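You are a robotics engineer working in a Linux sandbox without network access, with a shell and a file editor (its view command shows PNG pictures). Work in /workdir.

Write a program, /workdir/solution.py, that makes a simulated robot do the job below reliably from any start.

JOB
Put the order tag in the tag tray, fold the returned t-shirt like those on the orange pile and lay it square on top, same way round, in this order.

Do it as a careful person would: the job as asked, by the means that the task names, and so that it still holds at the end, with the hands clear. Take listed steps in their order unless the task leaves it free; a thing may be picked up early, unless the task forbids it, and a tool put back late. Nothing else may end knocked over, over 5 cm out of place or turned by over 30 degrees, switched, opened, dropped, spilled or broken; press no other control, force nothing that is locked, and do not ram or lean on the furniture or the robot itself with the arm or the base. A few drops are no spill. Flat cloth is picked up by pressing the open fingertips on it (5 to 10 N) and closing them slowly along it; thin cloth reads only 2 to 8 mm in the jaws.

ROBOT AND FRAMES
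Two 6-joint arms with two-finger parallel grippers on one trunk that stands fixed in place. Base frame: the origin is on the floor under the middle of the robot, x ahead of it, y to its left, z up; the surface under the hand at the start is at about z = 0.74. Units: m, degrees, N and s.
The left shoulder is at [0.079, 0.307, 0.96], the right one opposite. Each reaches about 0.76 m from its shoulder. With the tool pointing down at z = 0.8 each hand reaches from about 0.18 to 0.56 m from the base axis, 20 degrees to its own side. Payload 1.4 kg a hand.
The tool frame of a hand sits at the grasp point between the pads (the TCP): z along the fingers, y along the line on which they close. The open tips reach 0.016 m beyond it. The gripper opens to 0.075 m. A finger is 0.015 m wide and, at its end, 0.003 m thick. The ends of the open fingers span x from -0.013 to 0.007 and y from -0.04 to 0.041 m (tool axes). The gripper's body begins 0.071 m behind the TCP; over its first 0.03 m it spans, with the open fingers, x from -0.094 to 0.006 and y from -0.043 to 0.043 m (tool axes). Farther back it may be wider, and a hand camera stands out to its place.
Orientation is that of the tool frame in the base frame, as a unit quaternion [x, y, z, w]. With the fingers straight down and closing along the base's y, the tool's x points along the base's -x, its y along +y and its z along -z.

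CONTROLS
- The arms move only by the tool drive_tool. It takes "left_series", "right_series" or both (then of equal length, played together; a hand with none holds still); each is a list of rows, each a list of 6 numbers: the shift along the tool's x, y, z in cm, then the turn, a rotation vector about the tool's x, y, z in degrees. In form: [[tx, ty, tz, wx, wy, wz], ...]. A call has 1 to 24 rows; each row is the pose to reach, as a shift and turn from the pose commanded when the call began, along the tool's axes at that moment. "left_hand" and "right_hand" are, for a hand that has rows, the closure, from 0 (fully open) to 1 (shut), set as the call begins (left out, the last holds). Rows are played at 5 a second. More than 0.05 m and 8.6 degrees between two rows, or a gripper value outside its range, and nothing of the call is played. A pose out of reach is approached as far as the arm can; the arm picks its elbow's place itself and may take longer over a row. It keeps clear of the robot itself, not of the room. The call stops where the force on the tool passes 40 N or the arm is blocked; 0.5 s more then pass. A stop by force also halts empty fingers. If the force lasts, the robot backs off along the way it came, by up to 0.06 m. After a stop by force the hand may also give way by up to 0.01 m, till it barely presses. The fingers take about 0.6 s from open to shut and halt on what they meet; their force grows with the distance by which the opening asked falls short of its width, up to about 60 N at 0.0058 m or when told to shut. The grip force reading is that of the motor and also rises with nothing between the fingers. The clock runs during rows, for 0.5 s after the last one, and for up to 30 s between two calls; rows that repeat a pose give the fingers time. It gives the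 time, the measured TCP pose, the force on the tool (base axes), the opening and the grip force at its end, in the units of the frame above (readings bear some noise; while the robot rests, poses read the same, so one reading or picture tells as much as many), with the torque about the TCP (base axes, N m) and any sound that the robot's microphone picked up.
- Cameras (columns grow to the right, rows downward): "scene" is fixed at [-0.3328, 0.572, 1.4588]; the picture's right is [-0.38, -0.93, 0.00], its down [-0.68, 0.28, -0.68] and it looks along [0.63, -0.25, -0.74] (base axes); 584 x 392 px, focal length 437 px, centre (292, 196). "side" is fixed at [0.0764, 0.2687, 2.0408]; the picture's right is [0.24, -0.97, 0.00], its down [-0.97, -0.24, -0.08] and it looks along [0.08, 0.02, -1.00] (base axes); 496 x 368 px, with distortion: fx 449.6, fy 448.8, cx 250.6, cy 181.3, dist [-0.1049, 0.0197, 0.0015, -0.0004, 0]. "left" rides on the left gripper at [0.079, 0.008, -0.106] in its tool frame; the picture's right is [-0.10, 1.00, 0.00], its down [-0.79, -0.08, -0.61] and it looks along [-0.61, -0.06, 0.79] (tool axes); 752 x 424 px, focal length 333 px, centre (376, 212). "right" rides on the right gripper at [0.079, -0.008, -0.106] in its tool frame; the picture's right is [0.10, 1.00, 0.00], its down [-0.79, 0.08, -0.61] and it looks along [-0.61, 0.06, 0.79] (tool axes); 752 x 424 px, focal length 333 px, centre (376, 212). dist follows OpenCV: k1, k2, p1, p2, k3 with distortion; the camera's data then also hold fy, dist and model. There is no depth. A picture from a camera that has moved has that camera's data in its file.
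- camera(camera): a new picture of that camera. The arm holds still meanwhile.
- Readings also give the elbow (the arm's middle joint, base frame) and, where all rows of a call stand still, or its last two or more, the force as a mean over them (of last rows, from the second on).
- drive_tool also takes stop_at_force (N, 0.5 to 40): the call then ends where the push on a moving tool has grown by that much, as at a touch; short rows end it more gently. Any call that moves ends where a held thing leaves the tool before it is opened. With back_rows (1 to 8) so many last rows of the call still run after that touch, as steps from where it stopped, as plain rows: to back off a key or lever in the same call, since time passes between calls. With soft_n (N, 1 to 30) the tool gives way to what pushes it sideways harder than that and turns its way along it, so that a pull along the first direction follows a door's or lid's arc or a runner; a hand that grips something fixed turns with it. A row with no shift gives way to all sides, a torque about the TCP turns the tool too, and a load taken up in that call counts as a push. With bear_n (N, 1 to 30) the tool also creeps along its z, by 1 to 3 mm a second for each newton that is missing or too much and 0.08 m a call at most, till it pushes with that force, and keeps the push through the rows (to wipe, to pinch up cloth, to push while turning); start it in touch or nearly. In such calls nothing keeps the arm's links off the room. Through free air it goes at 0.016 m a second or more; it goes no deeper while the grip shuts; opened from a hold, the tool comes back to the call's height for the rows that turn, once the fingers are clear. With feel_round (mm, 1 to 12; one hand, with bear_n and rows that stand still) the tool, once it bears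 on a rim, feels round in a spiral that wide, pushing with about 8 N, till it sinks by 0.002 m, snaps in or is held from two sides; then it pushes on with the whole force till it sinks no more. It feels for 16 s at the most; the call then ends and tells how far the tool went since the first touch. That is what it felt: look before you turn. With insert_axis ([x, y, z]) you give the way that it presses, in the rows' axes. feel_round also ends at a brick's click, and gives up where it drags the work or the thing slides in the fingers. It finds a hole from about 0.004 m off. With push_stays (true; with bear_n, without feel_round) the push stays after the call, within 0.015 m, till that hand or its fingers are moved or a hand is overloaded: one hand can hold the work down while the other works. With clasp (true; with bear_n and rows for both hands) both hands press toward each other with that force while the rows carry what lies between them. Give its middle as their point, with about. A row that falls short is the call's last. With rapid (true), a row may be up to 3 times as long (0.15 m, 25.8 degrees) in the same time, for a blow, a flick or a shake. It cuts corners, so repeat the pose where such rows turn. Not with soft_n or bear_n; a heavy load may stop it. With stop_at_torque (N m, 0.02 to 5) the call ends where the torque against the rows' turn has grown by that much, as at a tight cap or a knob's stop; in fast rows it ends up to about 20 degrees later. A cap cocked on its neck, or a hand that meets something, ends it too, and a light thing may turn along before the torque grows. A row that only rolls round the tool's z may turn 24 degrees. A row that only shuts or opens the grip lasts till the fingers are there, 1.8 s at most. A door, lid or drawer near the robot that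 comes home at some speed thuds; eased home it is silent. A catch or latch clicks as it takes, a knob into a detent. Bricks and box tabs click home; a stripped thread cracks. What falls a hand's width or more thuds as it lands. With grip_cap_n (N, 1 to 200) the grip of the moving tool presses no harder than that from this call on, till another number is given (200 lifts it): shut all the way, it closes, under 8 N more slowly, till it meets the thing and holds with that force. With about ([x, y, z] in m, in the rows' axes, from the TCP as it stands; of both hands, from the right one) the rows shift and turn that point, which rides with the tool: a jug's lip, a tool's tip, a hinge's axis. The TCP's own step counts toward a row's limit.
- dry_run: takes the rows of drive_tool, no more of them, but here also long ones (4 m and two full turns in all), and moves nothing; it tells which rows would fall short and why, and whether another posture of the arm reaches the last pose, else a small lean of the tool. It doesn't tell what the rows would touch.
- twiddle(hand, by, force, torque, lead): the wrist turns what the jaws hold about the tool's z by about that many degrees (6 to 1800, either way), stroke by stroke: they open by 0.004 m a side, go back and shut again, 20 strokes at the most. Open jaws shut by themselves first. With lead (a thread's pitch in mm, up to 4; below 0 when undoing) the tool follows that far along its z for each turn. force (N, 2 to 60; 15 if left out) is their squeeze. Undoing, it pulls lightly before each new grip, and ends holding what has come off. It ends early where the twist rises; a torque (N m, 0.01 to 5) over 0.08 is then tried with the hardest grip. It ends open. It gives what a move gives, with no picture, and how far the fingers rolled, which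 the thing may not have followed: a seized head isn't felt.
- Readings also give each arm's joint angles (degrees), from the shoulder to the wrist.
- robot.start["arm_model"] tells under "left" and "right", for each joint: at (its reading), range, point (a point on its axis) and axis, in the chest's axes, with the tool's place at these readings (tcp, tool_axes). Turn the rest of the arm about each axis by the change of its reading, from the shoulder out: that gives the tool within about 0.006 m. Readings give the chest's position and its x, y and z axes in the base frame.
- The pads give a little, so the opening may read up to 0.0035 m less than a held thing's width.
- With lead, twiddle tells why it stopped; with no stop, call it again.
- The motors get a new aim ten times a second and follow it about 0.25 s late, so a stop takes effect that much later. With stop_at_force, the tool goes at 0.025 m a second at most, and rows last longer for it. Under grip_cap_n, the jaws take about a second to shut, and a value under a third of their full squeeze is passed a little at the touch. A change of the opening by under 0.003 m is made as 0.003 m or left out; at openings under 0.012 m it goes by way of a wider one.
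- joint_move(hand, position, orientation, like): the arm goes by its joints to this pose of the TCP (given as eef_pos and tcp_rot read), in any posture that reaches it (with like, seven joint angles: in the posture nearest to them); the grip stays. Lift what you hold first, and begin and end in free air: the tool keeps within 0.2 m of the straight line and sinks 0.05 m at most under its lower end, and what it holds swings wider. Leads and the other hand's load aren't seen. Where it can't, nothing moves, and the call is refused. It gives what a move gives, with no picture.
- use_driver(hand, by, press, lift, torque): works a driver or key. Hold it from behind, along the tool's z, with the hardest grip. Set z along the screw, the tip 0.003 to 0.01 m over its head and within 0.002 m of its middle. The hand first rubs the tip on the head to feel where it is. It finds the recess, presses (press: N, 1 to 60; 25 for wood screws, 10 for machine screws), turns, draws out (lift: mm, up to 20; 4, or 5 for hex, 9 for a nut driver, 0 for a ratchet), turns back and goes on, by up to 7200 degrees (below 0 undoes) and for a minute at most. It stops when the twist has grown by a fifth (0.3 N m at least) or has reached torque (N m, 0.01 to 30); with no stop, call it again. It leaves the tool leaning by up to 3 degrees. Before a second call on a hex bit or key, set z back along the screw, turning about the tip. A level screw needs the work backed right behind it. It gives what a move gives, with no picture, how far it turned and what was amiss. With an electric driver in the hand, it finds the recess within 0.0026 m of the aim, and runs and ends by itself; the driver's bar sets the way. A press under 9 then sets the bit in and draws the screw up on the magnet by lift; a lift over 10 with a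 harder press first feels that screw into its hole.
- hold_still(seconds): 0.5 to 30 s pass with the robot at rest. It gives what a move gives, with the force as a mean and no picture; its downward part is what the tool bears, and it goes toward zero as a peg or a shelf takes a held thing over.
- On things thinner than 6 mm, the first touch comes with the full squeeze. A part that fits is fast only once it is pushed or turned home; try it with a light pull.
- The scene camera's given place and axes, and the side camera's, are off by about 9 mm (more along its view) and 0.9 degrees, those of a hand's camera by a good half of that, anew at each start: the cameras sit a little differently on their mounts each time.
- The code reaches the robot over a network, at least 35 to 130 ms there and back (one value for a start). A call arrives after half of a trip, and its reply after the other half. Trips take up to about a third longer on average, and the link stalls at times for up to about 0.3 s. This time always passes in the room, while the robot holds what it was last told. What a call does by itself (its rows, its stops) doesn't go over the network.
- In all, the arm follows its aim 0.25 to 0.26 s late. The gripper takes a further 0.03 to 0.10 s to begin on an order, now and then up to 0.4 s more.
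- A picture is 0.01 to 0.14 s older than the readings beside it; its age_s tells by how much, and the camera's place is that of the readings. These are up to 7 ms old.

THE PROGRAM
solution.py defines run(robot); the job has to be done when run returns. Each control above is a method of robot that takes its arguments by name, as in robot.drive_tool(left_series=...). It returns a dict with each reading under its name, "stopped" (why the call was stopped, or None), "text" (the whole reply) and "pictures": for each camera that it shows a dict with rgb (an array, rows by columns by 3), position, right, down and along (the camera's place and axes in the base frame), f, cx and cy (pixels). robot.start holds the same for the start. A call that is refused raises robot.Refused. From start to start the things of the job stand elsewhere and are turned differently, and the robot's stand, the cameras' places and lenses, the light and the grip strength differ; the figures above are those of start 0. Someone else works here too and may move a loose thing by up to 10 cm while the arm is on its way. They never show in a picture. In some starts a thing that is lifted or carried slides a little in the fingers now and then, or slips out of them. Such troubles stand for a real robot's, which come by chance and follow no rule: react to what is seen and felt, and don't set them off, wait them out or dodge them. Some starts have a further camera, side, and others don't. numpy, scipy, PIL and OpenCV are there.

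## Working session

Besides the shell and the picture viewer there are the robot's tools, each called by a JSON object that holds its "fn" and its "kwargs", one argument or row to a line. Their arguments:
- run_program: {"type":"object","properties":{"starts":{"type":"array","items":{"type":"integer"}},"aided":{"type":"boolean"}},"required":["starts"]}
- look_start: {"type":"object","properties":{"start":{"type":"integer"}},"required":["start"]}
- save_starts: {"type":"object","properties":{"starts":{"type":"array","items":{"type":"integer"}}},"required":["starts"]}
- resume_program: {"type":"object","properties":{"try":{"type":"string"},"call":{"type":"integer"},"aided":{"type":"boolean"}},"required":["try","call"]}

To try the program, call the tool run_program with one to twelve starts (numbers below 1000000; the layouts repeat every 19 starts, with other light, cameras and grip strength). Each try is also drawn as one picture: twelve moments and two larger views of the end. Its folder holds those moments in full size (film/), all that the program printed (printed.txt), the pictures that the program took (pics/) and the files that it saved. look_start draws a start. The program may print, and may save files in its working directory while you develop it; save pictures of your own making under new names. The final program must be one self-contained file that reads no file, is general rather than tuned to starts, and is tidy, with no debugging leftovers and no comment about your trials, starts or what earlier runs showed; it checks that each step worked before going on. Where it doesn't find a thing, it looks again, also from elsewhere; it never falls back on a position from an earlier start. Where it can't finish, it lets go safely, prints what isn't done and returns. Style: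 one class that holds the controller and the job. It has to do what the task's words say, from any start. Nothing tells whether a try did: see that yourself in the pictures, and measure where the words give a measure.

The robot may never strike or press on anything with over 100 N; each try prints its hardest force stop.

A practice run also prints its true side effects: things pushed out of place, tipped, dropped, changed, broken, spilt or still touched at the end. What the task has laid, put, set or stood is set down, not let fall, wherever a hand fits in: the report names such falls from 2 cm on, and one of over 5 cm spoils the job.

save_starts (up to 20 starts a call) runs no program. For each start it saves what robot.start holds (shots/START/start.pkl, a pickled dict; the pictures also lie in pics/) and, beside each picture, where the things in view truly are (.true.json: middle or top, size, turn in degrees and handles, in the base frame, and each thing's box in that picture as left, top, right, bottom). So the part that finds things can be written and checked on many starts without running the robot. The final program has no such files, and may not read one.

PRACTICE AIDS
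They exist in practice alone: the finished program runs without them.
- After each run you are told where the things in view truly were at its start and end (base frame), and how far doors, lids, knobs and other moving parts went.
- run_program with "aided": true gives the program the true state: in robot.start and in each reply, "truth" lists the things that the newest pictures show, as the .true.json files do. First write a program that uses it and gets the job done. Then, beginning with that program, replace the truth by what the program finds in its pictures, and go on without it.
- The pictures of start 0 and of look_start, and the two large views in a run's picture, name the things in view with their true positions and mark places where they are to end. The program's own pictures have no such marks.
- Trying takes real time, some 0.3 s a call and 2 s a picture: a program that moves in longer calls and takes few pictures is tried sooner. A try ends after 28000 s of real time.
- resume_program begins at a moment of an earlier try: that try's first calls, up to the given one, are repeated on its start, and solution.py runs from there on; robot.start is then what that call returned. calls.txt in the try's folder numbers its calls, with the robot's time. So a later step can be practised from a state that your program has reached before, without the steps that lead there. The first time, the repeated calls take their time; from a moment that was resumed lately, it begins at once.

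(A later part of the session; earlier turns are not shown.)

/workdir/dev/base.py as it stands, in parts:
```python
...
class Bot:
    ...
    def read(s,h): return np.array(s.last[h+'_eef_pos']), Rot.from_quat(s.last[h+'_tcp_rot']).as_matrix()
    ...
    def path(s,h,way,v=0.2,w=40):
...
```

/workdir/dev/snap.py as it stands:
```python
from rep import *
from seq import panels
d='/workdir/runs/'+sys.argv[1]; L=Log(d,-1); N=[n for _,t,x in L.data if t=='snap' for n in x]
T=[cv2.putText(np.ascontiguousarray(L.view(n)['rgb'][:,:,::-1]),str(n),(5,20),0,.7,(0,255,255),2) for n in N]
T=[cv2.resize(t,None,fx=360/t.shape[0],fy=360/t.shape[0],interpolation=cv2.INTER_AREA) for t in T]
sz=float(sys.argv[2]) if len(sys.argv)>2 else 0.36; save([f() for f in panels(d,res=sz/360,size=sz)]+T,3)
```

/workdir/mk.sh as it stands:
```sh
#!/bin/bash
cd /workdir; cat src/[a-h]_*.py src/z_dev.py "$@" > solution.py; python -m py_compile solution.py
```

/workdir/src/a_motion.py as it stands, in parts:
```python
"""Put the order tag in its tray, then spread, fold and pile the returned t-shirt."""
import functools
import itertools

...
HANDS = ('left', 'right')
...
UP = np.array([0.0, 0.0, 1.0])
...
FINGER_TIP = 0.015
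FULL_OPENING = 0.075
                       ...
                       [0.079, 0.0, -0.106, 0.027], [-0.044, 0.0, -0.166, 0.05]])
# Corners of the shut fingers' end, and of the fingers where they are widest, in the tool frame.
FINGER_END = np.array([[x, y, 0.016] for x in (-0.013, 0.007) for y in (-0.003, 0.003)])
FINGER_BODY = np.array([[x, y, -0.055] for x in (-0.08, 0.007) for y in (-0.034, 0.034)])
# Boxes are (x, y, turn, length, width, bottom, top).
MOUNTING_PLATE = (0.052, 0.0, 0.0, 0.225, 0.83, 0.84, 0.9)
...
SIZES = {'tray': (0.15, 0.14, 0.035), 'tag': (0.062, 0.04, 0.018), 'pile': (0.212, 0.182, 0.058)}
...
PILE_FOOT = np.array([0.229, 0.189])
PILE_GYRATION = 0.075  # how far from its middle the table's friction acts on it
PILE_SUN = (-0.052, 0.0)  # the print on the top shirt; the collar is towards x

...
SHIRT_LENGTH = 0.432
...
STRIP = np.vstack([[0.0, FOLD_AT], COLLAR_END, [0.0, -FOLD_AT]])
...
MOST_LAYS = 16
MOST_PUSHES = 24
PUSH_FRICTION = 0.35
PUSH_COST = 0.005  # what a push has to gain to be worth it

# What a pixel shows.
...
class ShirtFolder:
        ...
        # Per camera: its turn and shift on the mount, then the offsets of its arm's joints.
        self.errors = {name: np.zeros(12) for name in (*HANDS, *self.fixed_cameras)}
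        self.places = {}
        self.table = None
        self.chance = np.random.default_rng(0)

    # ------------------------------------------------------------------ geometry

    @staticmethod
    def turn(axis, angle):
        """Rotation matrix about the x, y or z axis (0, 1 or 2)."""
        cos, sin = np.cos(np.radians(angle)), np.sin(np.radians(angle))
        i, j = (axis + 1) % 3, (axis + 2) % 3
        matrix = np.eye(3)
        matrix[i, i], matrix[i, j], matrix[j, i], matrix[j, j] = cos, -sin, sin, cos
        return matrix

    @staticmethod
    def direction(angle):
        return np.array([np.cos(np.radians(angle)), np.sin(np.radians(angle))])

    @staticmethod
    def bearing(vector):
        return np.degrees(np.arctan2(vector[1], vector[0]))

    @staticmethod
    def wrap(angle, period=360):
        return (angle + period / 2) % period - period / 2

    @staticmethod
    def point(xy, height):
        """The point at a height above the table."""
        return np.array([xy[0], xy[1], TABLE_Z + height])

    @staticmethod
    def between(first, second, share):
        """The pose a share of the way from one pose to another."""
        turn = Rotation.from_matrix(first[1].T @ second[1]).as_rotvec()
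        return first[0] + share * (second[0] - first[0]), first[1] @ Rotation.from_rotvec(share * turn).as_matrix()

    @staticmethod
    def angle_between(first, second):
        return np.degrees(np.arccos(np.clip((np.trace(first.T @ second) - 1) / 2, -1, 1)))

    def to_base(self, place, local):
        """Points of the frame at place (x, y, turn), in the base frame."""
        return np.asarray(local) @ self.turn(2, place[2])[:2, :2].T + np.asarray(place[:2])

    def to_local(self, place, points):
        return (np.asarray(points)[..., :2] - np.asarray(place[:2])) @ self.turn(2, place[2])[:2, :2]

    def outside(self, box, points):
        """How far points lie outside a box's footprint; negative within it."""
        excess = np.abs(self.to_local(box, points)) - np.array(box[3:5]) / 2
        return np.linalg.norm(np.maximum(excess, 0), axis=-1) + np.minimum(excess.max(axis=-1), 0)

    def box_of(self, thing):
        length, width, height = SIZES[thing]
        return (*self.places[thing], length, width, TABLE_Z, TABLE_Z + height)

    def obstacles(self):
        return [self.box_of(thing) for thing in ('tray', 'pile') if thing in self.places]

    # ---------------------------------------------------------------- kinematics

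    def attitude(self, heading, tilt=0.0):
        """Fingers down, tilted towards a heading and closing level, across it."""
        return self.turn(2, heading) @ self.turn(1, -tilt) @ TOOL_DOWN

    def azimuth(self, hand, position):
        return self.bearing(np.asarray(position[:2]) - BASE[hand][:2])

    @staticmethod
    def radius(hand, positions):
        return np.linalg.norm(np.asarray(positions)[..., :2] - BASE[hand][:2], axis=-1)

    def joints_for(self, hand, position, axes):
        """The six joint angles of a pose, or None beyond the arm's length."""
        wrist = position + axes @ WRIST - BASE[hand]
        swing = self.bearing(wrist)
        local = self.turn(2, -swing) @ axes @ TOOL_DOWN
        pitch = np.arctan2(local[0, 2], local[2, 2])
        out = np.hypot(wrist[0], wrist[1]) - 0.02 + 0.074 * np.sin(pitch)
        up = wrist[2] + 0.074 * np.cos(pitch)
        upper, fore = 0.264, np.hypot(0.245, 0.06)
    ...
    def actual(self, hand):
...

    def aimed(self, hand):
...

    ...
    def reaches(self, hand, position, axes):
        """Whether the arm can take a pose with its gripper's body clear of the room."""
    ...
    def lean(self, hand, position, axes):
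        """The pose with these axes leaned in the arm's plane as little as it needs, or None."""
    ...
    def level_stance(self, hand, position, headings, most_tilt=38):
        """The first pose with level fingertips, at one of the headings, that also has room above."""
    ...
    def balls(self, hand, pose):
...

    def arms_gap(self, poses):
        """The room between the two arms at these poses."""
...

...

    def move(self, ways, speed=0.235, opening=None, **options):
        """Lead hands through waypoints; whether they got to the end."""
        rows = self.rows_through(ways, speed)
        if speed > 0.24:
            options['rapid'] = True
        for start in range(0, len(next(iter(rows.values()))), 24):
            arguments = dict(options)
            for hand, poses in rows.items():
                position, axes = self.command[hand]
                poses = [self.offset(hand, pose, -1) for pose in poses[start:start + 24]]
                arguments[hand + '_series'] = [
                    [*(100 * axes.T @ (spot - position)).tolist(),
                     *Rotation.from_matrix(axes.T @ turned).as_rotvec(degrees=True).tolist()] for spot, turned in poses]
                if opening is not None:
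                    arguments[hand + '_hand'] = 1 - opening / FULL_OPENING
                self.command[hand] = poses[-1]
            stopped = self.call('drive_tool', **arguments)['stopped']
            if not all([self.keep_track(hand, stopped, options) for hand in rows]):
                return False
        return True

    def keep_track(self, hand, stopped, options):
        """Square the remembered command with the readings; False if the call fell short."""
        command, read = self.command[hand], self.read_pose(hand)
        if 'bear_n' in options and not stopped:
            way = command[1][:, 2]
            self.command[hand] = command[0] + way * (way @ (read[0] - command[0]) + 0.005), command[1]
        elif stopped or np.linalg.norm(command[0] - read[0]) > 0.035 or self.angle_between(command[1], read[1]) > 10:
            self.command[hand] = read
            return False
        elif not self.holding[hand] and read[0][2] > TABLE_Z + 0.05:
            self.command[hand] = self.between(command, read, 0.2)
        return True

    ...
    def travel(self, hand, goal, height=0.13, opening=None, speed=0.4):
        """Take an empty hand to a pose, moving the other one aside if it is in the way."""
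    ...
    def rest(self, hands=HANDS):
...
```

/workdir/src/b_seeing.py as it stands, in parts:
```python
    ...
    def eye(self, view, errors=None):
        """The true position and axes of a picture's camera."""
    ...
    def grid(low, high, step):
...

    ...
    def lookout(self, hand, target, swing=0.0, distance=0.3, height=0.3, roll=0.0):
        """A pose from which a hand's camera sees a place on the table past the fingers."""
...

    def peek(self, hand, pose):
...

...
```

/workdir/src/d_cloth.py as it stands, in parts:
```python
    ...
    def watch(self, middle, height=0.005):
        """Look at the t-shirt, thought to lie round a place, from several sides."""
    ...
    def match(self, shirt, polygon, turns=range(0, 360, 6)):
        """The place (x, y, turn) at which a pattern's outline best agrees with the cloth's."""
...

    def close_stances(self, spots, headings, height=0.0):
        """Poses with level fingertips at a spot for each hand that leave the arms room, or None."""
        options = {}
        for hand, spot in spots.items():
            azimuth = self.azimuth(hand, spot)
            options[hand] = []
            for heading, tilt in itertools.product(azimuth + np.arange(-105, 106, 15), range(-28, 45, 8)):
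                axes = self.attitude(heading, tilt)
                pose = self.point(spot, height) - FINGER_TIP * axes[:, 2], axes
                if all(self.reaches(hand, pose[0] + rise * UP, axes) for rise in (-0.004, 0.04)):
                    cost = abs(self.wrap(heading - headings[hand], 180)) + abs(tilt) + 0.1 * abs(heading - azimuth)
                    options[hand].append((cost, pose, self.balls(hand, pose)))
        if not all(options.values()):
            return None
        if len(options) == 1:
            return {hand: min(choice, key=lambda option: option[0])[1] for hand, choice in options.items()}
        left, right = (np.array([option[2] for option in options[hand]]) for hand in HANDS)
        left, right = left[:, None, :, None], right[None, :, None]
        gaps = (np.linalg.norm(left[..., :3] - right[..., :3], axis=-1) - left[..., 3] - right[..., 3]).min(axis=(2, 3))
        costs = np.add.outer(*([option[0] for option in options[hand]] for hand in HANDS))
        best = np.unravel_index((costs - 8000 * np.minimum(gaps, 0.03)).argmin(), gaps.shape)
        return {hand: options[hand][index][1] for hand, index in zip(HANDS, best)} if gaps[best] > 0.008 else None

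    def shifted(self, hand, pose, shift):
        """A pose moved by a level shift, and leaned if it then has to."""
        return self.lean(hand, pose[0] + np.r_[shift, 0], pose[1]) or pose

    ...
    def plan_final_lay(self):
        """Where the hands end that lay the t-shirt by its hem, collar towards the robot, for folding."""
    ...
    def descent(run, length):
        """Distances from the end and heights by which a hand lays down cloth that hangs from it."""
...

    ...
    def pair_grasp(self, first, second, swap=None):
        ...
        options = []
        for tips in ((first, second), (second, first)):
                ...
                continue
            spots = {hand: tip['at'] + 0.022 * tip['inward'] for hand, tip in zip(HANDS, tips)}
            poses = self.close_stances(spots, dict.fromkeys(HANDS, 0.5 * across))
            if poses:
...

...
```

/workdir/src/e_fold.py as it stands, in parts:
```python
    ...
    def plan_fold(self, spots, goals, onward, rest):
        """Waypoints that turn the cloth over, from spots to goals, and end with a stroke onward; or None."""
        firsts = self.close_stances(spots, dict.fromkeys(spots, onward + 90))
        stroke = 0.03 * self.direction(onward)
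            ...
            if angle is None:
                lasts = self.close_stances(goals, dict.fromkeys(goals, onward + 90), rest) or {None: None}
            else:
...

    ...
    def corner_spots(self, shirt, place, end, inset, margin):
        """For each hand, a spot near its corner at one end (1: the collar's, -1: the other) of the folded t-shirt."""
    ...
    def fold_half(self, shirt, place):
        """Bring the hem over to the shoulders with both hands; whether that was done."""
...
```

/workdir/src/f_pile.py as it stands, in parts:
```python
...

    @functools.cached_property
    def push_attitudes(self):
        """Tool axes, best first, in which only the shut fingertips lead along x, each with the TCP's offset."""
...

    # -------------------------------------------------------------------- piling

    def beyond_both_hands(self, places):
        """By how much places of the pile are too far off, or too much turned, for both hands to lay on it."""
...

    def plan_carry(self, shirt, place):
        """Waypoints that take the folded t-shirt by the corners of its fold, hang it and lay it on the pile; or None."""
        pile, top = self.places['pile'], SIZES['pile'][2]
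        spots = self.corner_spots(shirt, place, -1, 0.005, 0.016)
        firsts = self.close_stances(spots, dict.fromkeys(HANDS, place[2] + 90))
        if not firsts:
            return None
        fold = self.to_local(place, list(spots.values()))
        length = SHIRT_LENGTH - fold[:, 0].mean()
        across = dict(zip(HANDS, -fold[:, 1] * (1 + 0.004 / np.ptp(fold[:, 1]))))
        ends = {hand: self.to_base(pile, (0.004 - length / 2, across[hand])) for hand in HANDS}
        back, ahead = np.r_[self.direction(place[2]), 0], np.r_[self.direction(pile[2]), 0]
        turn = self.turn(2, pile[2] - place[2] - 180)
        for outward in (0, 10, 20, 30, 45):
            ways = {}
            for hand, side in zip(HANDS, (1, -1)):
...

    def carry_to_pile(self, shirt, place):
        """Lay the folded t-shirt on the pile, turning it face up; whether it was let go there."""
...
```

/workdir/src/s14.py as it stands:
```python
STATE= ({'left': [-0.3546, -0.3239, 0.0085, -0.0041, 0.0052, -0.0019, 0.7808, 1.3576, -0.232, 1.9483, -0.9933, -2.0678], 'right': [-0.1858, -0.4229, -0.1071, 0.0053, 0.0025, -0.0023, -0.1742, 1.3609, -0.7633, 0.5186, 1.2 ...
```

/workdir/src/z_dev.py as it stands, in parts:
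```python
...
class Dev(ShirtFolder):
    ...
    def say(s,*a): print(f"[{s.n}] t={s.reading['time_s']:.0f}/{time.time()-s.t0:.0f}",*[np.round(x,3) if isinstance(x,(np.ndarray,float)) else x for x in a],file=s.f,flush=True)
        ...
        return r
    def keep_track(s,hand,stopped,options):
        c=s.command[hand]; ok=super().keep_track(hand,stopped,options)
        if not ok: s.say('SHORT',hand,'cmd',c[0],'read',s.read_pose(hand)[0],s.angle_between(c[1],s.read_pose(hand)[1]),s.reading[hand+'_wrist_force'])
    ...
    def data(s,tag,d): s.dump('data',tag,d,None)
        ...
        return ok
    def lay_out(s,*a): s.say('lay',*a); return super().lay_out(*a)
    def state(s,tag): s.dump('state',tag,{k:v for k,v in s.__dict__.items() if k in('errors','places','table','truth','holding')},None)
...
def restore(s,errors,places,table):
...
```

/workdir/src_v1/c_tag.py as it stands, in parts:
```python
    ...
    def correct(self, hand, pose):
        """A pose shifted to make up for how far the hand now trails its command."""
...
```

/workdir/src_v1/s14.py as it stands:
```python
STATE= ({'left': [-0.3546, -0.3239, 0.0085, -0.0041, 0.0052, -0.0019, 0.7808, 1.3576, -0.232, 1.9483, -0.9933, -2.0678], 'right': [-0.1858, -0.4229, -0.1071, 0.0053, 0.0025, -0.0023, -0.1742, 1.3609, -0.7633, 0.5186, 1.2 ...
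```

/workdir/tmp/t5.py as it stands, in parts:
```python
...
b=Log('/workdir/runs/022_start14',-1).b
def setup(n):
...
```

```bash
cd /workdir && mkdir -p src_v2 && cp src/*.py src_v2/ && python - <<'E'
import sys; sys.path.insert(0,'dev'); from sub import sub
s=open('src/f_pile.py').read()
a=s.index("    @functools.cached_property\n    def push_attitudes"); b=s.index("    # -------------------------------------------------------------------- piling")
new='''    @staticmethod
    def spots_of(places, local):
        """Points given in the frames of many places, in the base frame."""
        turn, local = np.exp(1j * np.radians(places[..., 2])), np.asarray(local)
        spots = places[..., 0] + 1j * places[..., 1] + turn * (local[..., 0] + 1j * local[..., 1])
        return np.stack([spots.real, spots.imag], axis=-1)

    def plan_slide(self, goal):
        """A hand and its poses, with the open fingertips on one spot of the pile all the way to a goal; or None."""
        places = np.linspace(self.places['pile'], goal, 5)
        hand = min(HANDS, key=lambda hand: self.radius(hand, places).max())
        outward = self.azimuth(hand, places[self.radius(hand, places).argmax()])
        for most_tilt, inset in ((0, 0.0), (4, 0.03), (12, 0.05), (20, 0.06), (28, 0.06)):
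            spots = places[:, :2] - inset * self.direction(outward + places[:, 2] - places[2, 2]).T
            for swing in (0, -15, 15, -30, 30):
                poses = [self.level_stance(hand, self.point(spot, SIZES['pile'][2] + 0.006), [outward + swing + turn],
                                           most_tilt) for spot, turn in zip(spots, places[:, 2] - places[2, 2])]
                if all(poses):
                    return hand, [(self.point(spot, SIZES['pile'][2]) - FINGER_TIP * axes[:, 2], axes)
                                  for spot, (_, axes) in zip(spots, poses)]
        return None

    def bear_down(self, hand, shift, axes):
        """Shift a pressing hand's aim, deeper or less deep as its force asks for; whether it followed."""
        deeper = np.clip((SLIDE_PRESS - self.reading[hand + '_wrist_force'][2]) / 1800, -0.005, 0.005)
        return self.move({hand: [(self.aimed(hand)[0] + np.r_[shift, -deeper], axes)]}, 0.06, lag=0.08)

    def drag_pile(self, hand, way, height):
        """Press on the pile so firmly that it slides as one, and lead it along a way."""
        position, axes = way[0]
        self.travel(hand, self.shifted(hand, (position + (height + 0.035) * UP, axes), (0, 0)), 0.16, FULL_OPENING)
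        self.holding[hand] = True
        self.move({hand: [self.correct(hand, (position + (height + 0.004) * UP, axes))]}, 0.06)
        for _ in range(12):
            if self.reading[hand + '_wrist_force'][2] > SLIDE_PRESS - 2:
                break
            self.bear_down(hand, (0, 0), axes)
        run = (way[-1][0] - position)[:2]
        goal = self.actual(hand)[0][:2] + run
        for _ in range(40):
            left = goal - self.actual(hand)[0][:2]
            distance = np.linalg.norm(left)
            step = min(distance, 0.02)
            share = np.clip(1 - (distance - step) / np.linalg.norm(run), 0, 0.999) * (len(way) - 1)
            axes = self.between(way[int(share)], way[int(share) + 1], share % 1)[1]
            if distance < 0.005 or not self.bear_down(hand, left * step / distance, axes):
                break
        # The sideways pull is let off first, or the top shirt would slip as the press eases.
        position, axes = self.actual(hand)[0], self.aimed(hand)[1]
        self.move({hand: [(np.r_[position[:2], self.aimed(hand)[0][2]], axes)]}, 0.06, lag=0.08)
        self.holding[hand] = False
        self.move({hand: [self.shifted(hand, (position + rise * UP, axes), (0, 0)) for rise in (0.005, 0.08)]}, 0.1)
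        self.places['pile'] = self.places['pile'] + np.r_[run - (goal - position[:2]), self.wrap(
            self.bearing(axes[:, 1]) - self.bearing(way[0][1][:, 1]))]

    def slide_pile(self, goal, height=0.0):
        """Slide the pile, with cloth of a height on it, to a place; whether it is now there."""
        for _ in range(4):
            miss = goal - self.places['pile']
            if np.linalg.norm(miss[:2]) < 0.015 and abs(self.wrap(miss[2])) < 12:
                return True
            plan = self.plan_slide(np.r_[goal[:2], self.places['pile'][2] + self.wrap(miss[2])])
            if plan is None:
                break
            self.drag_pile(*plan, height)
            self.track_pile()
        return False

'''
s=s[:a]+new+s[b:]
a=s.index("    def beyond_both_hands"); b=s.index("    def plan_carry")
s=s[:a]+'''    def plan_pile_place(self, boxes):
        """A place near by to which the pile can slide past boxes, for both hands to lay on it."""
        start = self.places['pile']
        spots = self.grid((0.1, -0.7), (0.7, 0.4), 0.015).reshape(-1, 2)
        places = np.vstack([start] + [np.c_[spots, np.full(len(spots), start[2] + turn)] for turn in range(-45, 46, 15)])
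        excess = [self.radius(hand, self.spots_of(places, (along, side * 0.08))) - reach
                  for hand, side in zip(HANDS, (1, -1)) for along, reach in ((0.125, 0.72), (-0.105, 0.64))]
        excess += [0.09 - self.outside(MOUNTING_PLATE, self.spots_of(places, (-0.105, side * 0.08))) for side in (1, -1)]
        excess.append(0.003 * (np.abs(self.wrap(places[:, 2])) - 35))
        rim = PILE_FOOT / 2 * np.array([(x, y) for x in (-1, -0.5, 0, 0.5, 1) for y in (-1, -0.5, 0, 0.5, 1)
                                        if 1 in (abs(x), abs(y))])
        cramping = np.zeros(len(places))
        for share in (0.33, 0.66, 1.0):
            spots = self.spots_of((start + share * (places - start))[:, None], rim)
            room = np.minimum.reduce([0.02 - self.outside(self.table, spots)] + [self.outside(box, spots) for box in boxes])
            cramping = np.maximum(cramping, 0.03 * share - room.min(axis=1))
        run, turn = np.linalg.norm(places[:, :2] - start[:2], axis=1), np.abs(places[:, 2] - start[2])
        return places[(10 * np.maximum(np.maximum.reduce(excess), 0) + 20 * cramping + run + 0.002 * turn
                       + 0.01 * np.maximum(turn - 150 * run, 0)).argmin()]

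'''+s[b:]
open('src/f_pile.py','w').write(s)
sub('a_motion.py',"import functools\n","")
sub('a_motion.py',"PILE_GYRATION = 0.075  # how far from its middle the table's friction acts on it\n","")
sub('a_motion.py',"""MOST_PUSHES = 24
PUSH_FRICTION = 0.35
PUSH_COST = 0.005  # what a push has to gain to be worth it
""","SLIDE_PRESS = 16  # N\n")
sub('a_motion.py',"""# Corners of the shut fingers' end, and of the fingers where they are widest, in the tool frame.
FINGER_END = np.array([[x, y, 0.016] for x in (-0.013, 0.007) for y in (-0.003, 0.003)])
FINGER_BODY = np.array([[x, y, -0.055] for x in (-0.08, 0.007) for y in (-0.034, 0.034)])
""","")
sub('a_motion.py',"def move(self, ways, speed=0.235, opening=None, **options):","def move(self, ways, speed=0.235, opening=None, lag=0.035, **options):")
sub('a_motion.py',"self.keep_track(hand, stopped, options) for","self.keep_track(hand, stopped, 'bear_n' in options, lag) for")
sub('a_motion.py',"def keep_track(self, hand, stopped, options):","def keep_track(self, hand, stopped, bearing, lag):")
sub('a_motion.py',"if 'bear_n' in options and not stopped:","if bearing and not stopped:")
sub('a_motion.py',"read[0]) > 0.035 or","read[0]) > lag or")
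sub('z_dev.py',"def keep_track(s,hand,stopped,options):\n        c=s.command[hand]; ok=super().keep_track(hand,stopped,options)","def keep_track(s,hand,*a):\n        c=s.command[hand]; ok=super().keep_track(hand,*a)")
sub('z_dev.py',"    def lay_out(s,*a)","""    def piles(s):
        T=sorted([t for t in s.lastreply.get('truth') or [] if t['name'].startswith('folded')],key=lambda t:-t['centre'][2]); T=[(*t['centre'][:2],t['yaw']+90) for t in T]
        return T and (np.round(T[0],3), [np.round(np.r_[1000*s.to_local(T[0],t[:2]),t[2]-T[0][2]]).tolist() for t in T[1:]])
    def track_pile(s,*a,**k):
        g=s.places['pile']; V=super().track_pile(*a,**k); s.say('pile guess',g,'seen',s.places['pile'],*s.piles()); s.data('snap',[v['n'] for v in V]); return V
    def bear_down(s,h,*a):
        r=super().bear_down(h,*a); s.fs.append(round(s.reading[h+'_wrist_force'][2])); return r
    def drag_pile(s,h,way,*a):
        s.fs=[]; super().drag_pile(h,way,*a); s.say('drag',h,way[0][0],way[-1][0],'tilt',[round(np.degrees(np.arccos(-p[1][2,2]))) for p in way],s.fs)
    def lay_out(s,*a)""")
E
cat > tmp/t6.py <<'E'
from t5 import *
for n in range(19):
    setup(n); t=time.time(); end=b.plan_final_lay(); pk=b.to_base(end,(-0.30,0)); home=b.places['pile'].copy()
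    g=b.plan_pile_place([b.box_of('tray'),(*pk,end[2],0.22,0.19)]); p=b.plan_slide(g); b.places['pile']=g
    loc=b.grid((0.21,-0.0915),(0.432,0.0915),0.0025).reshape(-1,2); pl=np.r_[b.to_base(end,(0.025,0)),end[2]+180]
    W=b.plan_carry({'points':b.to_base(pl,loc)},pl)
    print(n,'end',end,home,'->',g,p and (p[0],[round(np.degrees(np.arccos(-q[1][2,2]))) for q in p[1]]),W and [[round(np.degrees(np.arccos(-W[h][i][1][2,2]))) for i in(0,5,-1)] for h in W],round(time.time()-t,1))
E
./mk.sh src/s14.py src/x7.py; cd tmp; OMP_NUM_THREADS=1 python t6.py; grep -n "" ../runs/022_start14/trace.txt | cut -c1-150 | tail -22
```

```text
0 end [  0.53   0.13 -45.  ] [ 0.654  0.029 21.   ] -> [ 0.58   0.005 21.   ] None None 1.2
1 end [ 0.53 -0.22 45.  ] [  0.177  -0.623 -12.   ] -> [  0.55   -0.085 -12.   ] ('right', [0, 0, 0, 0, 6]) None 0.9
2 end [ 0.59 -0.05  0.  ] [ 0.542 -0.374 22.   ] -> [ 0.49  -0.295 22.   ] ('right', [0, 0, 0, 0, 0]) None 1.2
3 end [ 0.62 -0.1  45.  ] [  0.542  -0.622 -25.   ] -> [  0.61    0.035 -10.   ] None None 1.2
4 end [ 0.63 -0.02  5.  ] [  0.552  -0.478 -18.   ] -> [ 0.385 -0.325 -3.   ] ('right', [4, 0, 0, 0, 0]) None 1.2
5 end [ 0.64 -0.04 10.  ] [  0.497  -0.552 -16.   ] -> [ 0.37 -0.34 -1.  ] ('right', [4, 0, 0, 0, 0]) [[28, 76, 32], [12, 20, 12]] 1.1
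6 end [ 0.48 -0.26 45.  ] [  0.092  -0.699 -58.   ] -> [  0.595   0.02  -13.   ] ('right', [0, 0, 0, 0, 26]) None 1.0
7 end [  0.53   0.18 -45.  ] [ 0.661  0.065 77.   ] -> [ 0.4   0.14 32.  ] None None 1.0
8 end [0.61 0.02 0.  ] [  0.457  -0.297 -30.   ] -> [  0.385  -0.25  -30.   ] ('right', [0, 0, 0, 0, 0]) [[28, 75, 28], [12, 17, 12]] 1.2
9 end [ 0.64 -0.02  0.  ] [ 0.526 -0.443 24.   ] -> [ 0.46 -0.31 24.  ] ('right', [0, 0, 0, 0, 0]) None 1.2
10 end [0.64 0.   0.  ] [ 0.549 -0.314 27.   ] -> [ 0.505 -0.28  27.   ] ('right', [0, 0, 0, 0, 0]) None 1.1
11 end [ 0.6 -0.1 35. ] [  0.512  -0.617 -28.   ] -> [ 0.61 -0.13 17.  ] ('right', [10, 0, 0, 2, 14]) [[28, 78, 28], [12, 71, 12]] 1.0
12 end [ 0.62 -0.02  0.  ] [  0.559  -0.476 -29.   ] -> [ 0.4   -0.325  1.   ] ('right', [4, 0, 0, 0, 0]) None 1.2
13 end [ 0.62 -0.02  0.  ] [ 0.595 -0.529  0.   ] -> [ 0.46  -0.325 15.   ] ('right', [14, 2, 0, 0, 0]) None 1.2
14 end [ 0.63 -0.02  5.  ] [ 0.431 -0.463 24.   ] -> [ 0.385 -0.34  24.   ] ('right', [0, 0, 0, 0, 0]) None 1.2
15 end [ 0.59 -0.07  5.  ] [  0.409  -0.625 -25.   ] -> [ 0.37 -0.37  5.  ] ('right', [0, 0, 0, 0, 0]) None 1.2
16 end [ 0.6  -0.03  0.  ] [ 0.461 -0.491 21.   ] -> [ 0.4  -0.34 21.  ] ('right', [0, 0, 0, 0, 0]) None 1.2
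17 end [ 0.59 -0.04  0.  ] [  0.509  -0.346 -21.   ] -> [ 0.43 -0.28 -6.  ] ('right', [0, 0, 0, 0, 0]) [[28, 78, 28], [12, 23, 12]] 1.0
18 end [ 0.64 -0.04 10.  ] [ 0.58  -0.548 26.   ] -> [ 0.445 -0.31  26.   ] ('right', [14, 0, 0, 0, 0]) None 1.2
3:[20] t=257/49 pinch right [ 0.509 -0.241] shift [-1.  2.] miss [-0.  5. -5.] tilt 4 w 0.003
4:[25] t=265/80 lay 0.297 [ 0.63 -0.01  0.  ] -0.42
5:[43] t=294/141 shirt area 0.139 open 0.9
6:[43] t=294/142 [ 6.54000e-01 -9.00000e-03  1.80306e+02] [ 6.54000e-01 -9.00000e-03  1.80306e+02]
7:[52] t=314/179 pinch right [ 0.624 -0.151] shift [-8. -0.] miss [12.  4. -2.] tilt 36 w 0.003
8:[52] t=314/179 pinch left [ 0.342 -0.183] shift [-0. -7.] miss [ 9. -6.  4.] tilt 36 w 0.0
9:[67] t=334/203 shirt area 0.139 open 0.9
10:[76] t=353/236 pinch right [ 0.619 -0.151] shift [-10.  -0.] miss [12.  3. -3.] tilt 36 w 0.003
11:[76] t=353/236 pinch left [ 0.355 -0.184] shift [-6. -7.] miss [ 6. -5.  4.] tilt 36 w 0.001
12:[93] t=377/284 shirt area 0.107 open 0.71
13:[103] t=398/316 pinch left [0.619 0.131] shift [-7.  2.] miss [ 9. -0. -3.] tilt 28 w 0.002
14:[103] t=398/316 pinch right [0.313 0.162] shift [ 5. 10.] miss [4. 4. 6.] tilt 36 w 0.003
15:[119] t=417/350 shirt area 0.077 open 0.51
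16:[119] t=417/350 [ 6.58000e-01 -7.00000e-03  1.81495e+02]
17:[129] t=440/380 pinch left [0.627 0.074] shift [-2.  4.] miss [12. -7. -2.] tilt 36 w 0.003
18:[129] t=440/380 pinch right [ 0.634 -0.091] shift [-6. -5.] miss [ 8. 11. -2.] tilt 36 w 0.002
19:[132] t=446/411 STOP stopped in row 2 (left hand): the arm was blocked (arm near the other arm); the commanded pose is now the measured one
20:[132] t=446/411 SHORT left cmd [0.248 0.056 0.783] read [0.278 0.056 0.788] 22.347 [0.0, -1.3, -1.8]
21:[132] t=446/411 SHORT right cmd [ 0.247 -0.109  0.781] read [ 0.274 -0.107  0.783] 15.789 [0.5, 0.4, -1.6]
22:[133] t=447/415 True
23:[145] t=460/427 shirt area 0.036 open 0.25
24:[145] t=460/427 end
```

```bash
cd /workdir/tmp && cat > t7.py <<'E'
from t5 import *
def passable(W):
    print('   ',[None if not(a and c) else round(1000*b.arms_gap({'left':a,'right':c})) for a,c in zip(W['left'],W['right'])],[[a and round(np.degrees(np.arccos(-a[1][2,2]))) for a in W[h]] for h in W]); return False
b.passable=passable
for n in (14,13):
    setup(n); end=b.plan_final_lay(); pk=b.to_base(end,(-0.30,0))
    b.places['pile']=b.plan_pile_place([b.box_of('tray'),(*pk,end[2],0.22,0.19)])
    loc=b.grid((0.21,-0.0915),(0.432,0.0915),0.0025).reshape(-1,2); pl=np.r_[b.to_base(end,(0.025,0)),end[2]+180]
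    print(n,b.places['pile']); W=b.plan_carry({'points':b.to_base(pl,loc)},pl)
E
OMP_NUM_THREADS=1 python t7.py
```

```text
14 [ 0.385 -0.34  24.   ]
    [45, 45, 48, 50, 54, None, None, None, None, None, None, None, None, None] [[20, 20, 20, 20, 20, 64, 62, 58, 52, 48, 46, 44, 42, 42], [20, 20, 20, 20, 22, None, None, None, None, None, None, None, None, None]]
    [45, 45, 48, 50, 54, None, None, None, None, None, None, None, None, None] [[20, 20, 20, 20, 20, 64, 62, 58, 52, 48, 44, 42, 42, None], [20, 20, 20, 20, 22, None, None, None, None, None, None, None, None, None]]
    [45, 45, 48, 50, 54, None, None, None, None, None, None, None, None, None] [[20, 20, 20, 20, 20, 64, 62, 56, 52, 48, 44, 42, 40, None], [20, 20, 20, 20, 22, None, None, None, None, None, None, None, None, None]]
    [45, 45, 48, 50, 54, None, None, None, None, None, None, None, None, None] [[20, 20, 20, 20, 20, 64, 60, 56, 52, 50, 50, 50, 50, None], [20, 20, 20, 20, 22, None, None, None, None, None, None, None, None, None]]
    [45, 45, 48, 50, 54, None, None, None, None, None, None, None, None, None] [[20, 20, 20, 20, 20, 65, 65, 65, 65, 65, 65, 65, 57, None], [20, 20, 20, 20, 22, None, None, None, None, None, None, None, None, None]]
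13 [ 0.46  -0.325 15.   ]
    [44, 44, 47, 50, 50, 86, 85, None, None, None, None, None, None, None] [[20, 20, 20, 20, 20, 79, 75, 71, 64, 57, 51, 47, 43, 42], [20, 20, 20, 20, 20, 90, 90, None, None, None, None, None, None, None]]
    [44, 44, 47, 50, 50, None, None, None, None, None, None, None, None, None] [[20, 20, 20, 20, 20, 79, 77, 71, 64, 56, 51, 47, 44, 42], [20, 20, 20, 20, 20, None, None, None, None, None, None, None, None, None]]
    [44, 44, 47, 50, 50, None, None, None, None, None, None, None, None, None] [[20, 20, 20, 20, 20, 80, 76, 73, 64, 59, 51, 48, 42, 40], [20, 20, 20, 20, 20, None, None, None, None, None, None, None, None, None]]
    [44, 44, 47, 50, 50, None, None, None, None, None, None, None, None, None] [[20, 20, 20, 20, 20, 80, 79, 73, 66, 59, 52, 50, 50, 50], [20, 20, 20, 20, 20, None, None, None, None, None, None, None, None, None]]
    [44, 44, 47, 50, 50, None, None, None, None, None, None, None, None, None] [[20, 20, 20, 20, 20, 82, 81, 75, 67, 65, 65, 65, 65, 65], [20, 20, 20, 20, 20, None, None, None, None, None, None, None, None, None]]
```

```bash
cd /workdir && python - <<'E'
import sys; sys.path.insert(0,'dev'); from sub import sub
s=open('src/d_cloth.py').read()
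a=s.index("    def close_stances"); b=s.index("    def shifted")
s=s[:a]+'''    def pinch_choices(self, hand, spot, heading, height=0.0):
        """All poses with level fingertips at a spot, best first, each with a cost for leaning and for its heading."""
        azimuth, choices = self.azimuth(hand, spot), []
        for swing, tilt in itertools.product(range(-105, 106, 15), range(-28, 45, 8)):
            axes = self.attitude(azimuth + swing, tilt)
            pose = self.point(spot, height) - FINGER_TIP * axes[:, 2], axes
            if all(self.reaches(hand, pose[0] + rise * UP, axes) for rise in (-0.004, 0.04)):
                choices.append((abs(self.wrap(azimuth + swing - heading, 180)) + abs(tilt) + 0.1 * abs(swing), pose))
        return sorted(choices, key=lambda choice: choice[0])

    def best_ways(self, choices):
        """Of each hand's ways, given with their costs, the cheapest that leave the arms room; or None."""
        if not all(choices.values()):
            return None
        if len(choices) == 1:
            return {hand: min(choice, key=lambda option: option[0])[1] for hand, choice in choices.items()}
        left, right = (np.array([[self.balls(hand, pose) for pose in way] for _, way in choices[hand]]) for hand in HANDS)
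        gaps = np.array([(np.linalg.norm(balls[:, :, None, :3] - right[:, :, None, :, :3], axis=-1)
                          - balls[:, :, None, 3] - right[:, :, None, :, 3]).min(axis=(1, 2, 3)) for balls in left])
        costs = np.add.outer(*([cost for cost, _ in choices[hand]] for hand in HANDS))
        best = np.unravel_index((costs - 4000 * np.minimum(gaps, 0.03) + 1e4 * (gaps < 0.008)).argmin(), gaps.shape)
        return {hand: choices[hand][index][1] for hand, index in zip(HANDS, best)} if gaps[best] >= 0.008 else None

    def close_stances(self, spots, heading, height=0.0):
        """Poses with level fingertips at a spot for each hand that leave the arms room, or None."""
        ways = self.best_ways({hand: [(cost, [pose]) for cost, pose in self.pinch_choices(hand, spot, heading, height)]
                               for hand, spot in spots.items()})
        return ways and {hand: way[0] for hand, way in ways.items()}

    def holding_at(self, hand, tip, axes):
        """The pose with the fingertips at a point that differs least from these axes, or None."""
        for twist in (0, -12, 12, -24, 24, -36, 36, -50, 50):
            pose = tip - FINGER_TIP * axes[:, 2], self.turn(2, twist) @ axes
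            for _ in range(2):
                pose = pose and self.lean(hand, tip - FINGER_TIP * pose[1][:, 2], pose[1])
            if pose:
                return pose
        return None

    def plan_hold(self, tips, turns, heading):
        """Ways that pinch at each hand's first point and lead the tips through the others, turned as asked; or None."""
        choices = {}
        for hand, points in tips.items():
            choices[hand] = []
            for cost, first in self.pinch_choices(hand, points[0][:2], heading)[:40]:
                way, strain = [first], []
                for tip, turn in zip(points[1:], turns[1:]):
                    way.append(self.holding_at(hand, tip, turn @ first[1]))
                    if way[-1] is None or self.angle_between(way[-1][1], way[-2][1]) > 75:
                        break
                    strain.append(self.angle_between(way[-1][1], turn @ first[1]))
                else:
                    choices[hand].append((cost + np.mean(strain) + strain[-1], way))
        return self.best_ways(choices)

'''+s[b:]
s=s.replace("self.close_stances(spots, dict.fromkeys(HANDS, 0.5 * across))","self.close_stances(spots, 0.5 * across)")
open('src/d_cloth.py','w').write(s)
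sub('e_fold.py',"dict.fromkeys(spots, onward + 90)","onward + 90"); sub('e_fold.py',"dict.fromkeys(goals, onward + 90)","onward + 90")
s=open('src/f_pile.py').read()
a=s.index("    def plan_carry"); b=s.index("    def carry_to_pile")
s=s[:a]+'''    def plan_carry(self, shirt, place):
        """Waypoints that take the folded t-shirt by the corners of its fold, hang it and lay it on the pile; or None."""
        pile, top = self.places['pile'], SIZES['pile'][2]
        spots = self.corner_spots(shirt, place, -1, 0.005, 0.016)
        fold = self.to_local(place, list(spots.values()))
        length, width = SHIRT_LENGTH - fold[:, 0].mean(), np.ptp(fold[:, 1]) + 0.004
        lift = [(0.0, 0.0), (0.005, 0.03), (0.05, 0.11), (0.12, 0.19), (0.13, length + top + 0.03)]
        lay = [(length + 0.01, length + 0.025)] + self.descent(length + 0.01, length - 0.015)[1:]
        tips = {hand: [self.point(spots[hand] + along * self.direction(place[2]), height) for along, height in lift]
                + [self.point(self.to_base(pile, (0.004 - length / 2 + along, side * width)), top + height - 0.004)
                   for along, height in lay] for hand, side in zip(HANDS, (0.5, -0.5))}
        turns = [np.eye(3)] * len(lift) + [self.turn(2, pile[2] - place[2] - 180)] * len(lay)
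        return self.plan_hold(tips, turns, place[2] + 90)

'''+s[b:]
s=s.replace("for along, reach in ((0.125, 0.72), (-0.105, 0.64))]","for along, reach in ((0.125, 0.69), (-0.105, 0.62))]")
open('src/f_pile.py','w').write(s)
E
./mk.sh src/s14.py src/x7.py; cd tmp; OMP_NUM_THREADS=1 python t6.py
```

```text
0 end [  0.53   0.13 -45.  ] [ 0.654  0.029 21.   ] -> [ 0.55 -0.01 21.  ] None [[20, 44, 20], [36, 67, 36]] 3.7
1 end [ 0.53 -0.22 45.  ] [  0.177  -0.623 -12.   ] -> [0.55  0.005 3.   ] ('right', [0, 0, 0, 0, 14]) None 2.8
2 end [ 0.59 -0.05  0.  ] [ 0.542 -0.374 22.   ] -> [ 0.475 -0.28  22.   ] ('right', [0, 0, 0, 0, 0]) [[36, 69, 36], [4, 32, 4]] 3.4
3 end [ 0.62 -0.1  45.  ] [  0.542  -0.622 -25.   ] -> [  0.55   0.02 -25.  ] ('right', [28, 2, 0, 0, 16]) None 3.0
4 end [ 0.63 -0.02  5.  ] [  0.552  -0.478 -18.   ] -> [ 0.4   -0.325 12.   ] ('right', [4, 0, 0, 0, 0]) [[36, 70, 36], [4, 18, 4]] 3.1
5 end [ 0.64 -0.04 10.  ] [  0.497  -0.552 -16.   ] -> [ 0.415 -0.325 14.   ] ('right', [4, 0, 0, 0, 0]) [[36, 71, 36], [4, 25, 4]] 2.7
6 end [ 0.48 -0.26 45.  ] [  0.092  -0.699 -58.   ] -> [  0.565   0.02  -13.   ] ('right', [0, 0, 0, 0, 20]) None 3.5
7 end [  0.53   0.18 -45.  ] [ 0.661  0.065 77.   ] -> [ 0.4   0.14 32.  ] None None 3.0
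8 end [0.61 0.02 0.  ] [  0.457  -0.297 -30.   ] -> [  0.385  -0.235 -15.   ] ('right', [0, 0, 0, 0, 0]) [[28, 66, 28], [12, 19, 12]] 1.6
9 end [ 0.64 -0.02  0.  ] [ 0.526 -0.443 24.   ] -> [ 0.445 -0.295 24.   ] ('right', [0, 0, 0, 0, 0]) [[36, 65, 36], [4, 26, 4]] 3.9
10 end [0.64 0.   0.  ] [ 0.549 -0.314 27.   ] -> [ 0.49  -0.265 27.   ] ('right', [0, 0, 0, 0, 0]) [[36, 67, 36], [4, 35, 4]] 4.0
11 end [ 0.6 -0.1 35. ] [  0.512  -0.617 -28.   ] -> [ 0.61 -0.13 17.  ] ('right', [10, 0, 0, 2, 14]) [[36, 80, 36], [4, 68, 4]] 1.5
12 end [ 0.62 -0.02  0.  ] [  0.559  -0.476 -29.   ] -> [ 0.415 -0.28   1.   ] ('right', [4, 0, 0, 0, 0]) [[28, 71, 28], [12, 22, 12]] 2.1
13 end [ 0.62 -0.02  0.  ] [ 0.595 -0.529  0.   ] -> [ 0.43 -0.31 15.  ] ('right', [14, 0, 0, 0, 0]) [[36, 69, 36], [4, 24, 4]] 3.1
14 end [ 0.63 -0.02  5.  ] [ 0.431 -0.463 24.   ] -> [ 0.4  -0.31 24.  ] ('right', [0, 0, 0, 0, 0]) [[36, 60, 36], [4, 26, 4]] 3.8
15 end [ 0.59 -0.07  5.  ] [  0.409  -0.625 -25.   ] -> [ 0.37  -0.325  5.   ] ('right', [0, 0, 0, 0, 0]) [[36, 69, 36], [4, 14, 4]] 2.8
16 end [ 0.6  -0.03  0.  ] [ 0.461 -0.491 21.   ] -> [ 0.415 -0.31  21.   ] ('right', [0, 0, 0, 0, 0]) [[36, 64, 36], [4, 20, 4]] 3.4
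17 end [ 0.59 -0.04  0.  ] [  0.509  -0.346 -21.   ] -> [ 0.385 -0.28  -6.   ] ('right', [0, 0, 0, 0, 0]) [[36, 70, 36], [4, 16, 4]] 1.9
18 end [ 0.64 -0.04 10.  ] [ 0.58  -0.548 26.   ] -> [ 0.4   -0.325 11.   ] ('right', [14, 0, 0, 0, 0]) [[36, 71, 36], [4, 18, 4]] 2.6
```

```bash
cd /workdir && cat > src/x10.py <<'E'
def snap(s,hands=HANDS):
    g=s.places['pile']; s.data('snap',[s.peek(h,s.lookout(h,g,sw,d,z))['n'] for h,sw,d,z in(('right',0,0.08,0.3),('right',12,0.3,0.14))])
def main(s):
    restore(s,*STATE); sh=s.watch(np.array([0.44,0.0])); p=s.match(sh,STRIP,180+np.arange(-12,13,4)); s.say(p)
    s.say(s.fold_half(sh,p)); sh=s.watch(s.to_base(p,(0.32,0)),0.012); s.state('packet')
    s.track_pile(HANDS); home=s.places['pile']
    goal=s.plan_pile_place([s.box_of('tray'),(*s.to_base(p,(0.32,0)),p[2],0.23,0.2)]); s.say('goal',goal,s.slide_pile(goal)); s.track_pile(HANDS); s.state('slid')
    s.say(s.carry_to_pile(sh,p)); s.rest(); snap(s); s.say(s.truth['returned t-shirt'],*s.piles()); s.state('laid')
    s.say(s.slide_pile(home,0.015)); snap(s); s.say(s.truth['returned t-shirt'],*s.piles())
E
./mk.sh src/s14.py src/x10.py
```

```text
(no output)
```

{"fn": "resume_program", "kwargs": {
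  "try": "022_start14",
  "call": 284,
  "aided": true
}}

```text
start 14: the program ran to its end; ended at 548 s after 107 calls; force stops 0; side effects: none; picture: runs/029_start14/film.png
truly, at the start (base frame, m): order tag middle [0.307, 0.264, 0.749], turned -46.0 degrees; tray top [0.52, 0.24, 0.744], turned -90.0 degrees; returned t-shirt middle [0.52, -0.15, 0.762], its own corners (two of the hem, then the upper outer ends) [[0.465, -0.158, 0.743], [0.525, -0.146, 0.742], [0.533, -0.219, 0.741], [0.51, -0.027, 0.741]], the middle of its top edge [0.574, -0.13, 0.742], 22% lying open; tag tray middle [0.52, 0.24, 0.757], turned -90.0 degrees; folded orange t-shirt middle [0.431, -0.463, 0.792], turned -66.0 degrees; folded orange t-shirt middle [0.437, -0.473, 0.771], turned -65.0 degrees; folded orange t-shirt middle [0.44, -0.463, 0.75], turned -68.0 degrees
truly, at the end (base frame, m): order tag middle [0.518, 0.245, 0.753], turned -96.0 degrees; tray top [0.52, 0.24, 0.744], turned -90.0 degrees; returned t-shirt middle [0.45, -0.018, 0.747], its own corners (two of the hem, then the upper outer ends) [[0.68, -0.04, 0.752], [0.675, 0.026, 0.756], [0.311, 0.011, 0.759], [0.382, -0.068, 0.768]], the middle of its top edge [0.248, -0.018, 0.742], 52% lying open; folded orange t-shirt middle [0.425, -0.455, 0.792], turned -64.0 degrees; folded orange t-shirt middle [0.431, -0.465, 0.771], turned -63.0 degrees; folded orange t-shirt middle [0.433, -0.457, 0.75], turned -65.0 degrees; ear plug box middle [0.38, 0.773, 0.783], turned -88.0 degrees
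```

```bash
cd /workdir && cat runs/029_start14/trace.txt | cut -c1-420; cd dev; OMP_NUM_THREADS=1 python snap.py 029_start14 0.5
```

```text
[12] t=432/14 shirt area 0.078 open 0.51
[12] t=432/14 [ 6.59000e-01 -6.00000e-03  1.81429e+02]
[22] t=454/57 pinch left [0.627 0.076] shift [-2.  2.] miss [ 3. -2. -4.] tilt 36 w 0.0
[22] t=454/57 pinch right [ 0.632 -0.091] shift [-4. -4.] miss [ 2.  1. -1.] tilt 36 w 0.002
[24] t=457/73 False
[36] t=471/86 shirt area 0.078 open 0.52
[44] t=480/93 pile guess [ 0.417 -0.462 21.03 ] seen [ 0.419 -0.464 19.86 ] [ 0.431 -0.463 24.   ] [[1.0, -12.0, 1.0], [8.0, -4.0, -2.0]]
[61] t=499/122 drag right [ 0.419 -0.464  0.813] [ 0.385 -0.325  0.813] tilt [0, 0, 0, 0, 0] [2, 3, 11, 12, 16, 20, 17, 17, 17, 18, 17, 13, 19]
[65] t=503/125 pile guess [ 0.388 -0.325 19.86 ] seen [ 0.387 -0.329 22.418] [ 0.403 -0.329 23.   ] [[1.0, -12.0, 2.0], [8.0, -5.0, -1.0]]
[65] t=503/125 goal [ 0.385 -0.325 19.86 ] True
[73] t=510/131 pile guess [ 0.387 -0.329 22.418] seen [ 0.389 -0.331 21.427] [ 0.403 -0.329 23.   ] [[1.0, -12.0, 2.0], [8.0, -5.0, -1.0]]
[73] t=510/131 False
[79] t=519/138 {'name': 'returned t-shirt', 'centre': [0.45, -0.018, 0.747], 'corners': [[0.255, 0.058, 0.75], [0.256, -0.085, 0.746], [0.678, -0.097, 0.742], [0.674, 0.076, 0.742]], 'top_z': 0.781, 'own_corners': [[0.68, -0.04, 0.752], [0.675, 0.026, 0.756], [0.311, 0.011, 0.759], [0.382, -0.068, 0.768]], 'lies_open': 0.52, 'neck': [0.248, -0.018, 0.742]} [ 0.403 -0.329 23.   ] [[1.0, -12.0, 2.0], [8.0, -5.0, -1.0]]
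[99] t=540/166 drag right [ 0.389 -0.331  0.813] [ 0.419 -0.464  0.813] tilt [0, 0, 0, 0, 0] [1, 1, 1, 2, 5, 12, 17, 15, 15, 14, 14, 14, 15, 13, 14, 14]
[103] t=544/170 pile guess [ 0.417 -0.464 19.862] seen [ 0.411 -0.456 24.003] [ 0.425 -0.455 26.   ] [[1.0, -12.0, 1.0], [6.0, -5.0, -1.0]]
[103] t=544/170 True
[107] t=548/174 {'name': 'returned t-shirt', 'centre': [0.45, -0.018, 0.747], 'corners': [[0.255, 0.058, 0.75], [0.256, -0.085, 0.746], [0.678, -0.097, 0.742], [0.674, 0.076, 0.742]], 'top_z': 0.781, 'own_corners': [[0.68, -0.04, 0.752], [0.675, 0.026, 0.756], [0.311, 0.011, 0.759], [0.382, -0.068, 0.768]], 'lies_open': 0.52, 'neck': [0.248, -0.018, 0.742]} [ 0.425 -0.455 26.   ] [[1.0, -12.0, 1.0], [6.0, -5.0, -1.0]
[107] t=548/174 end
```

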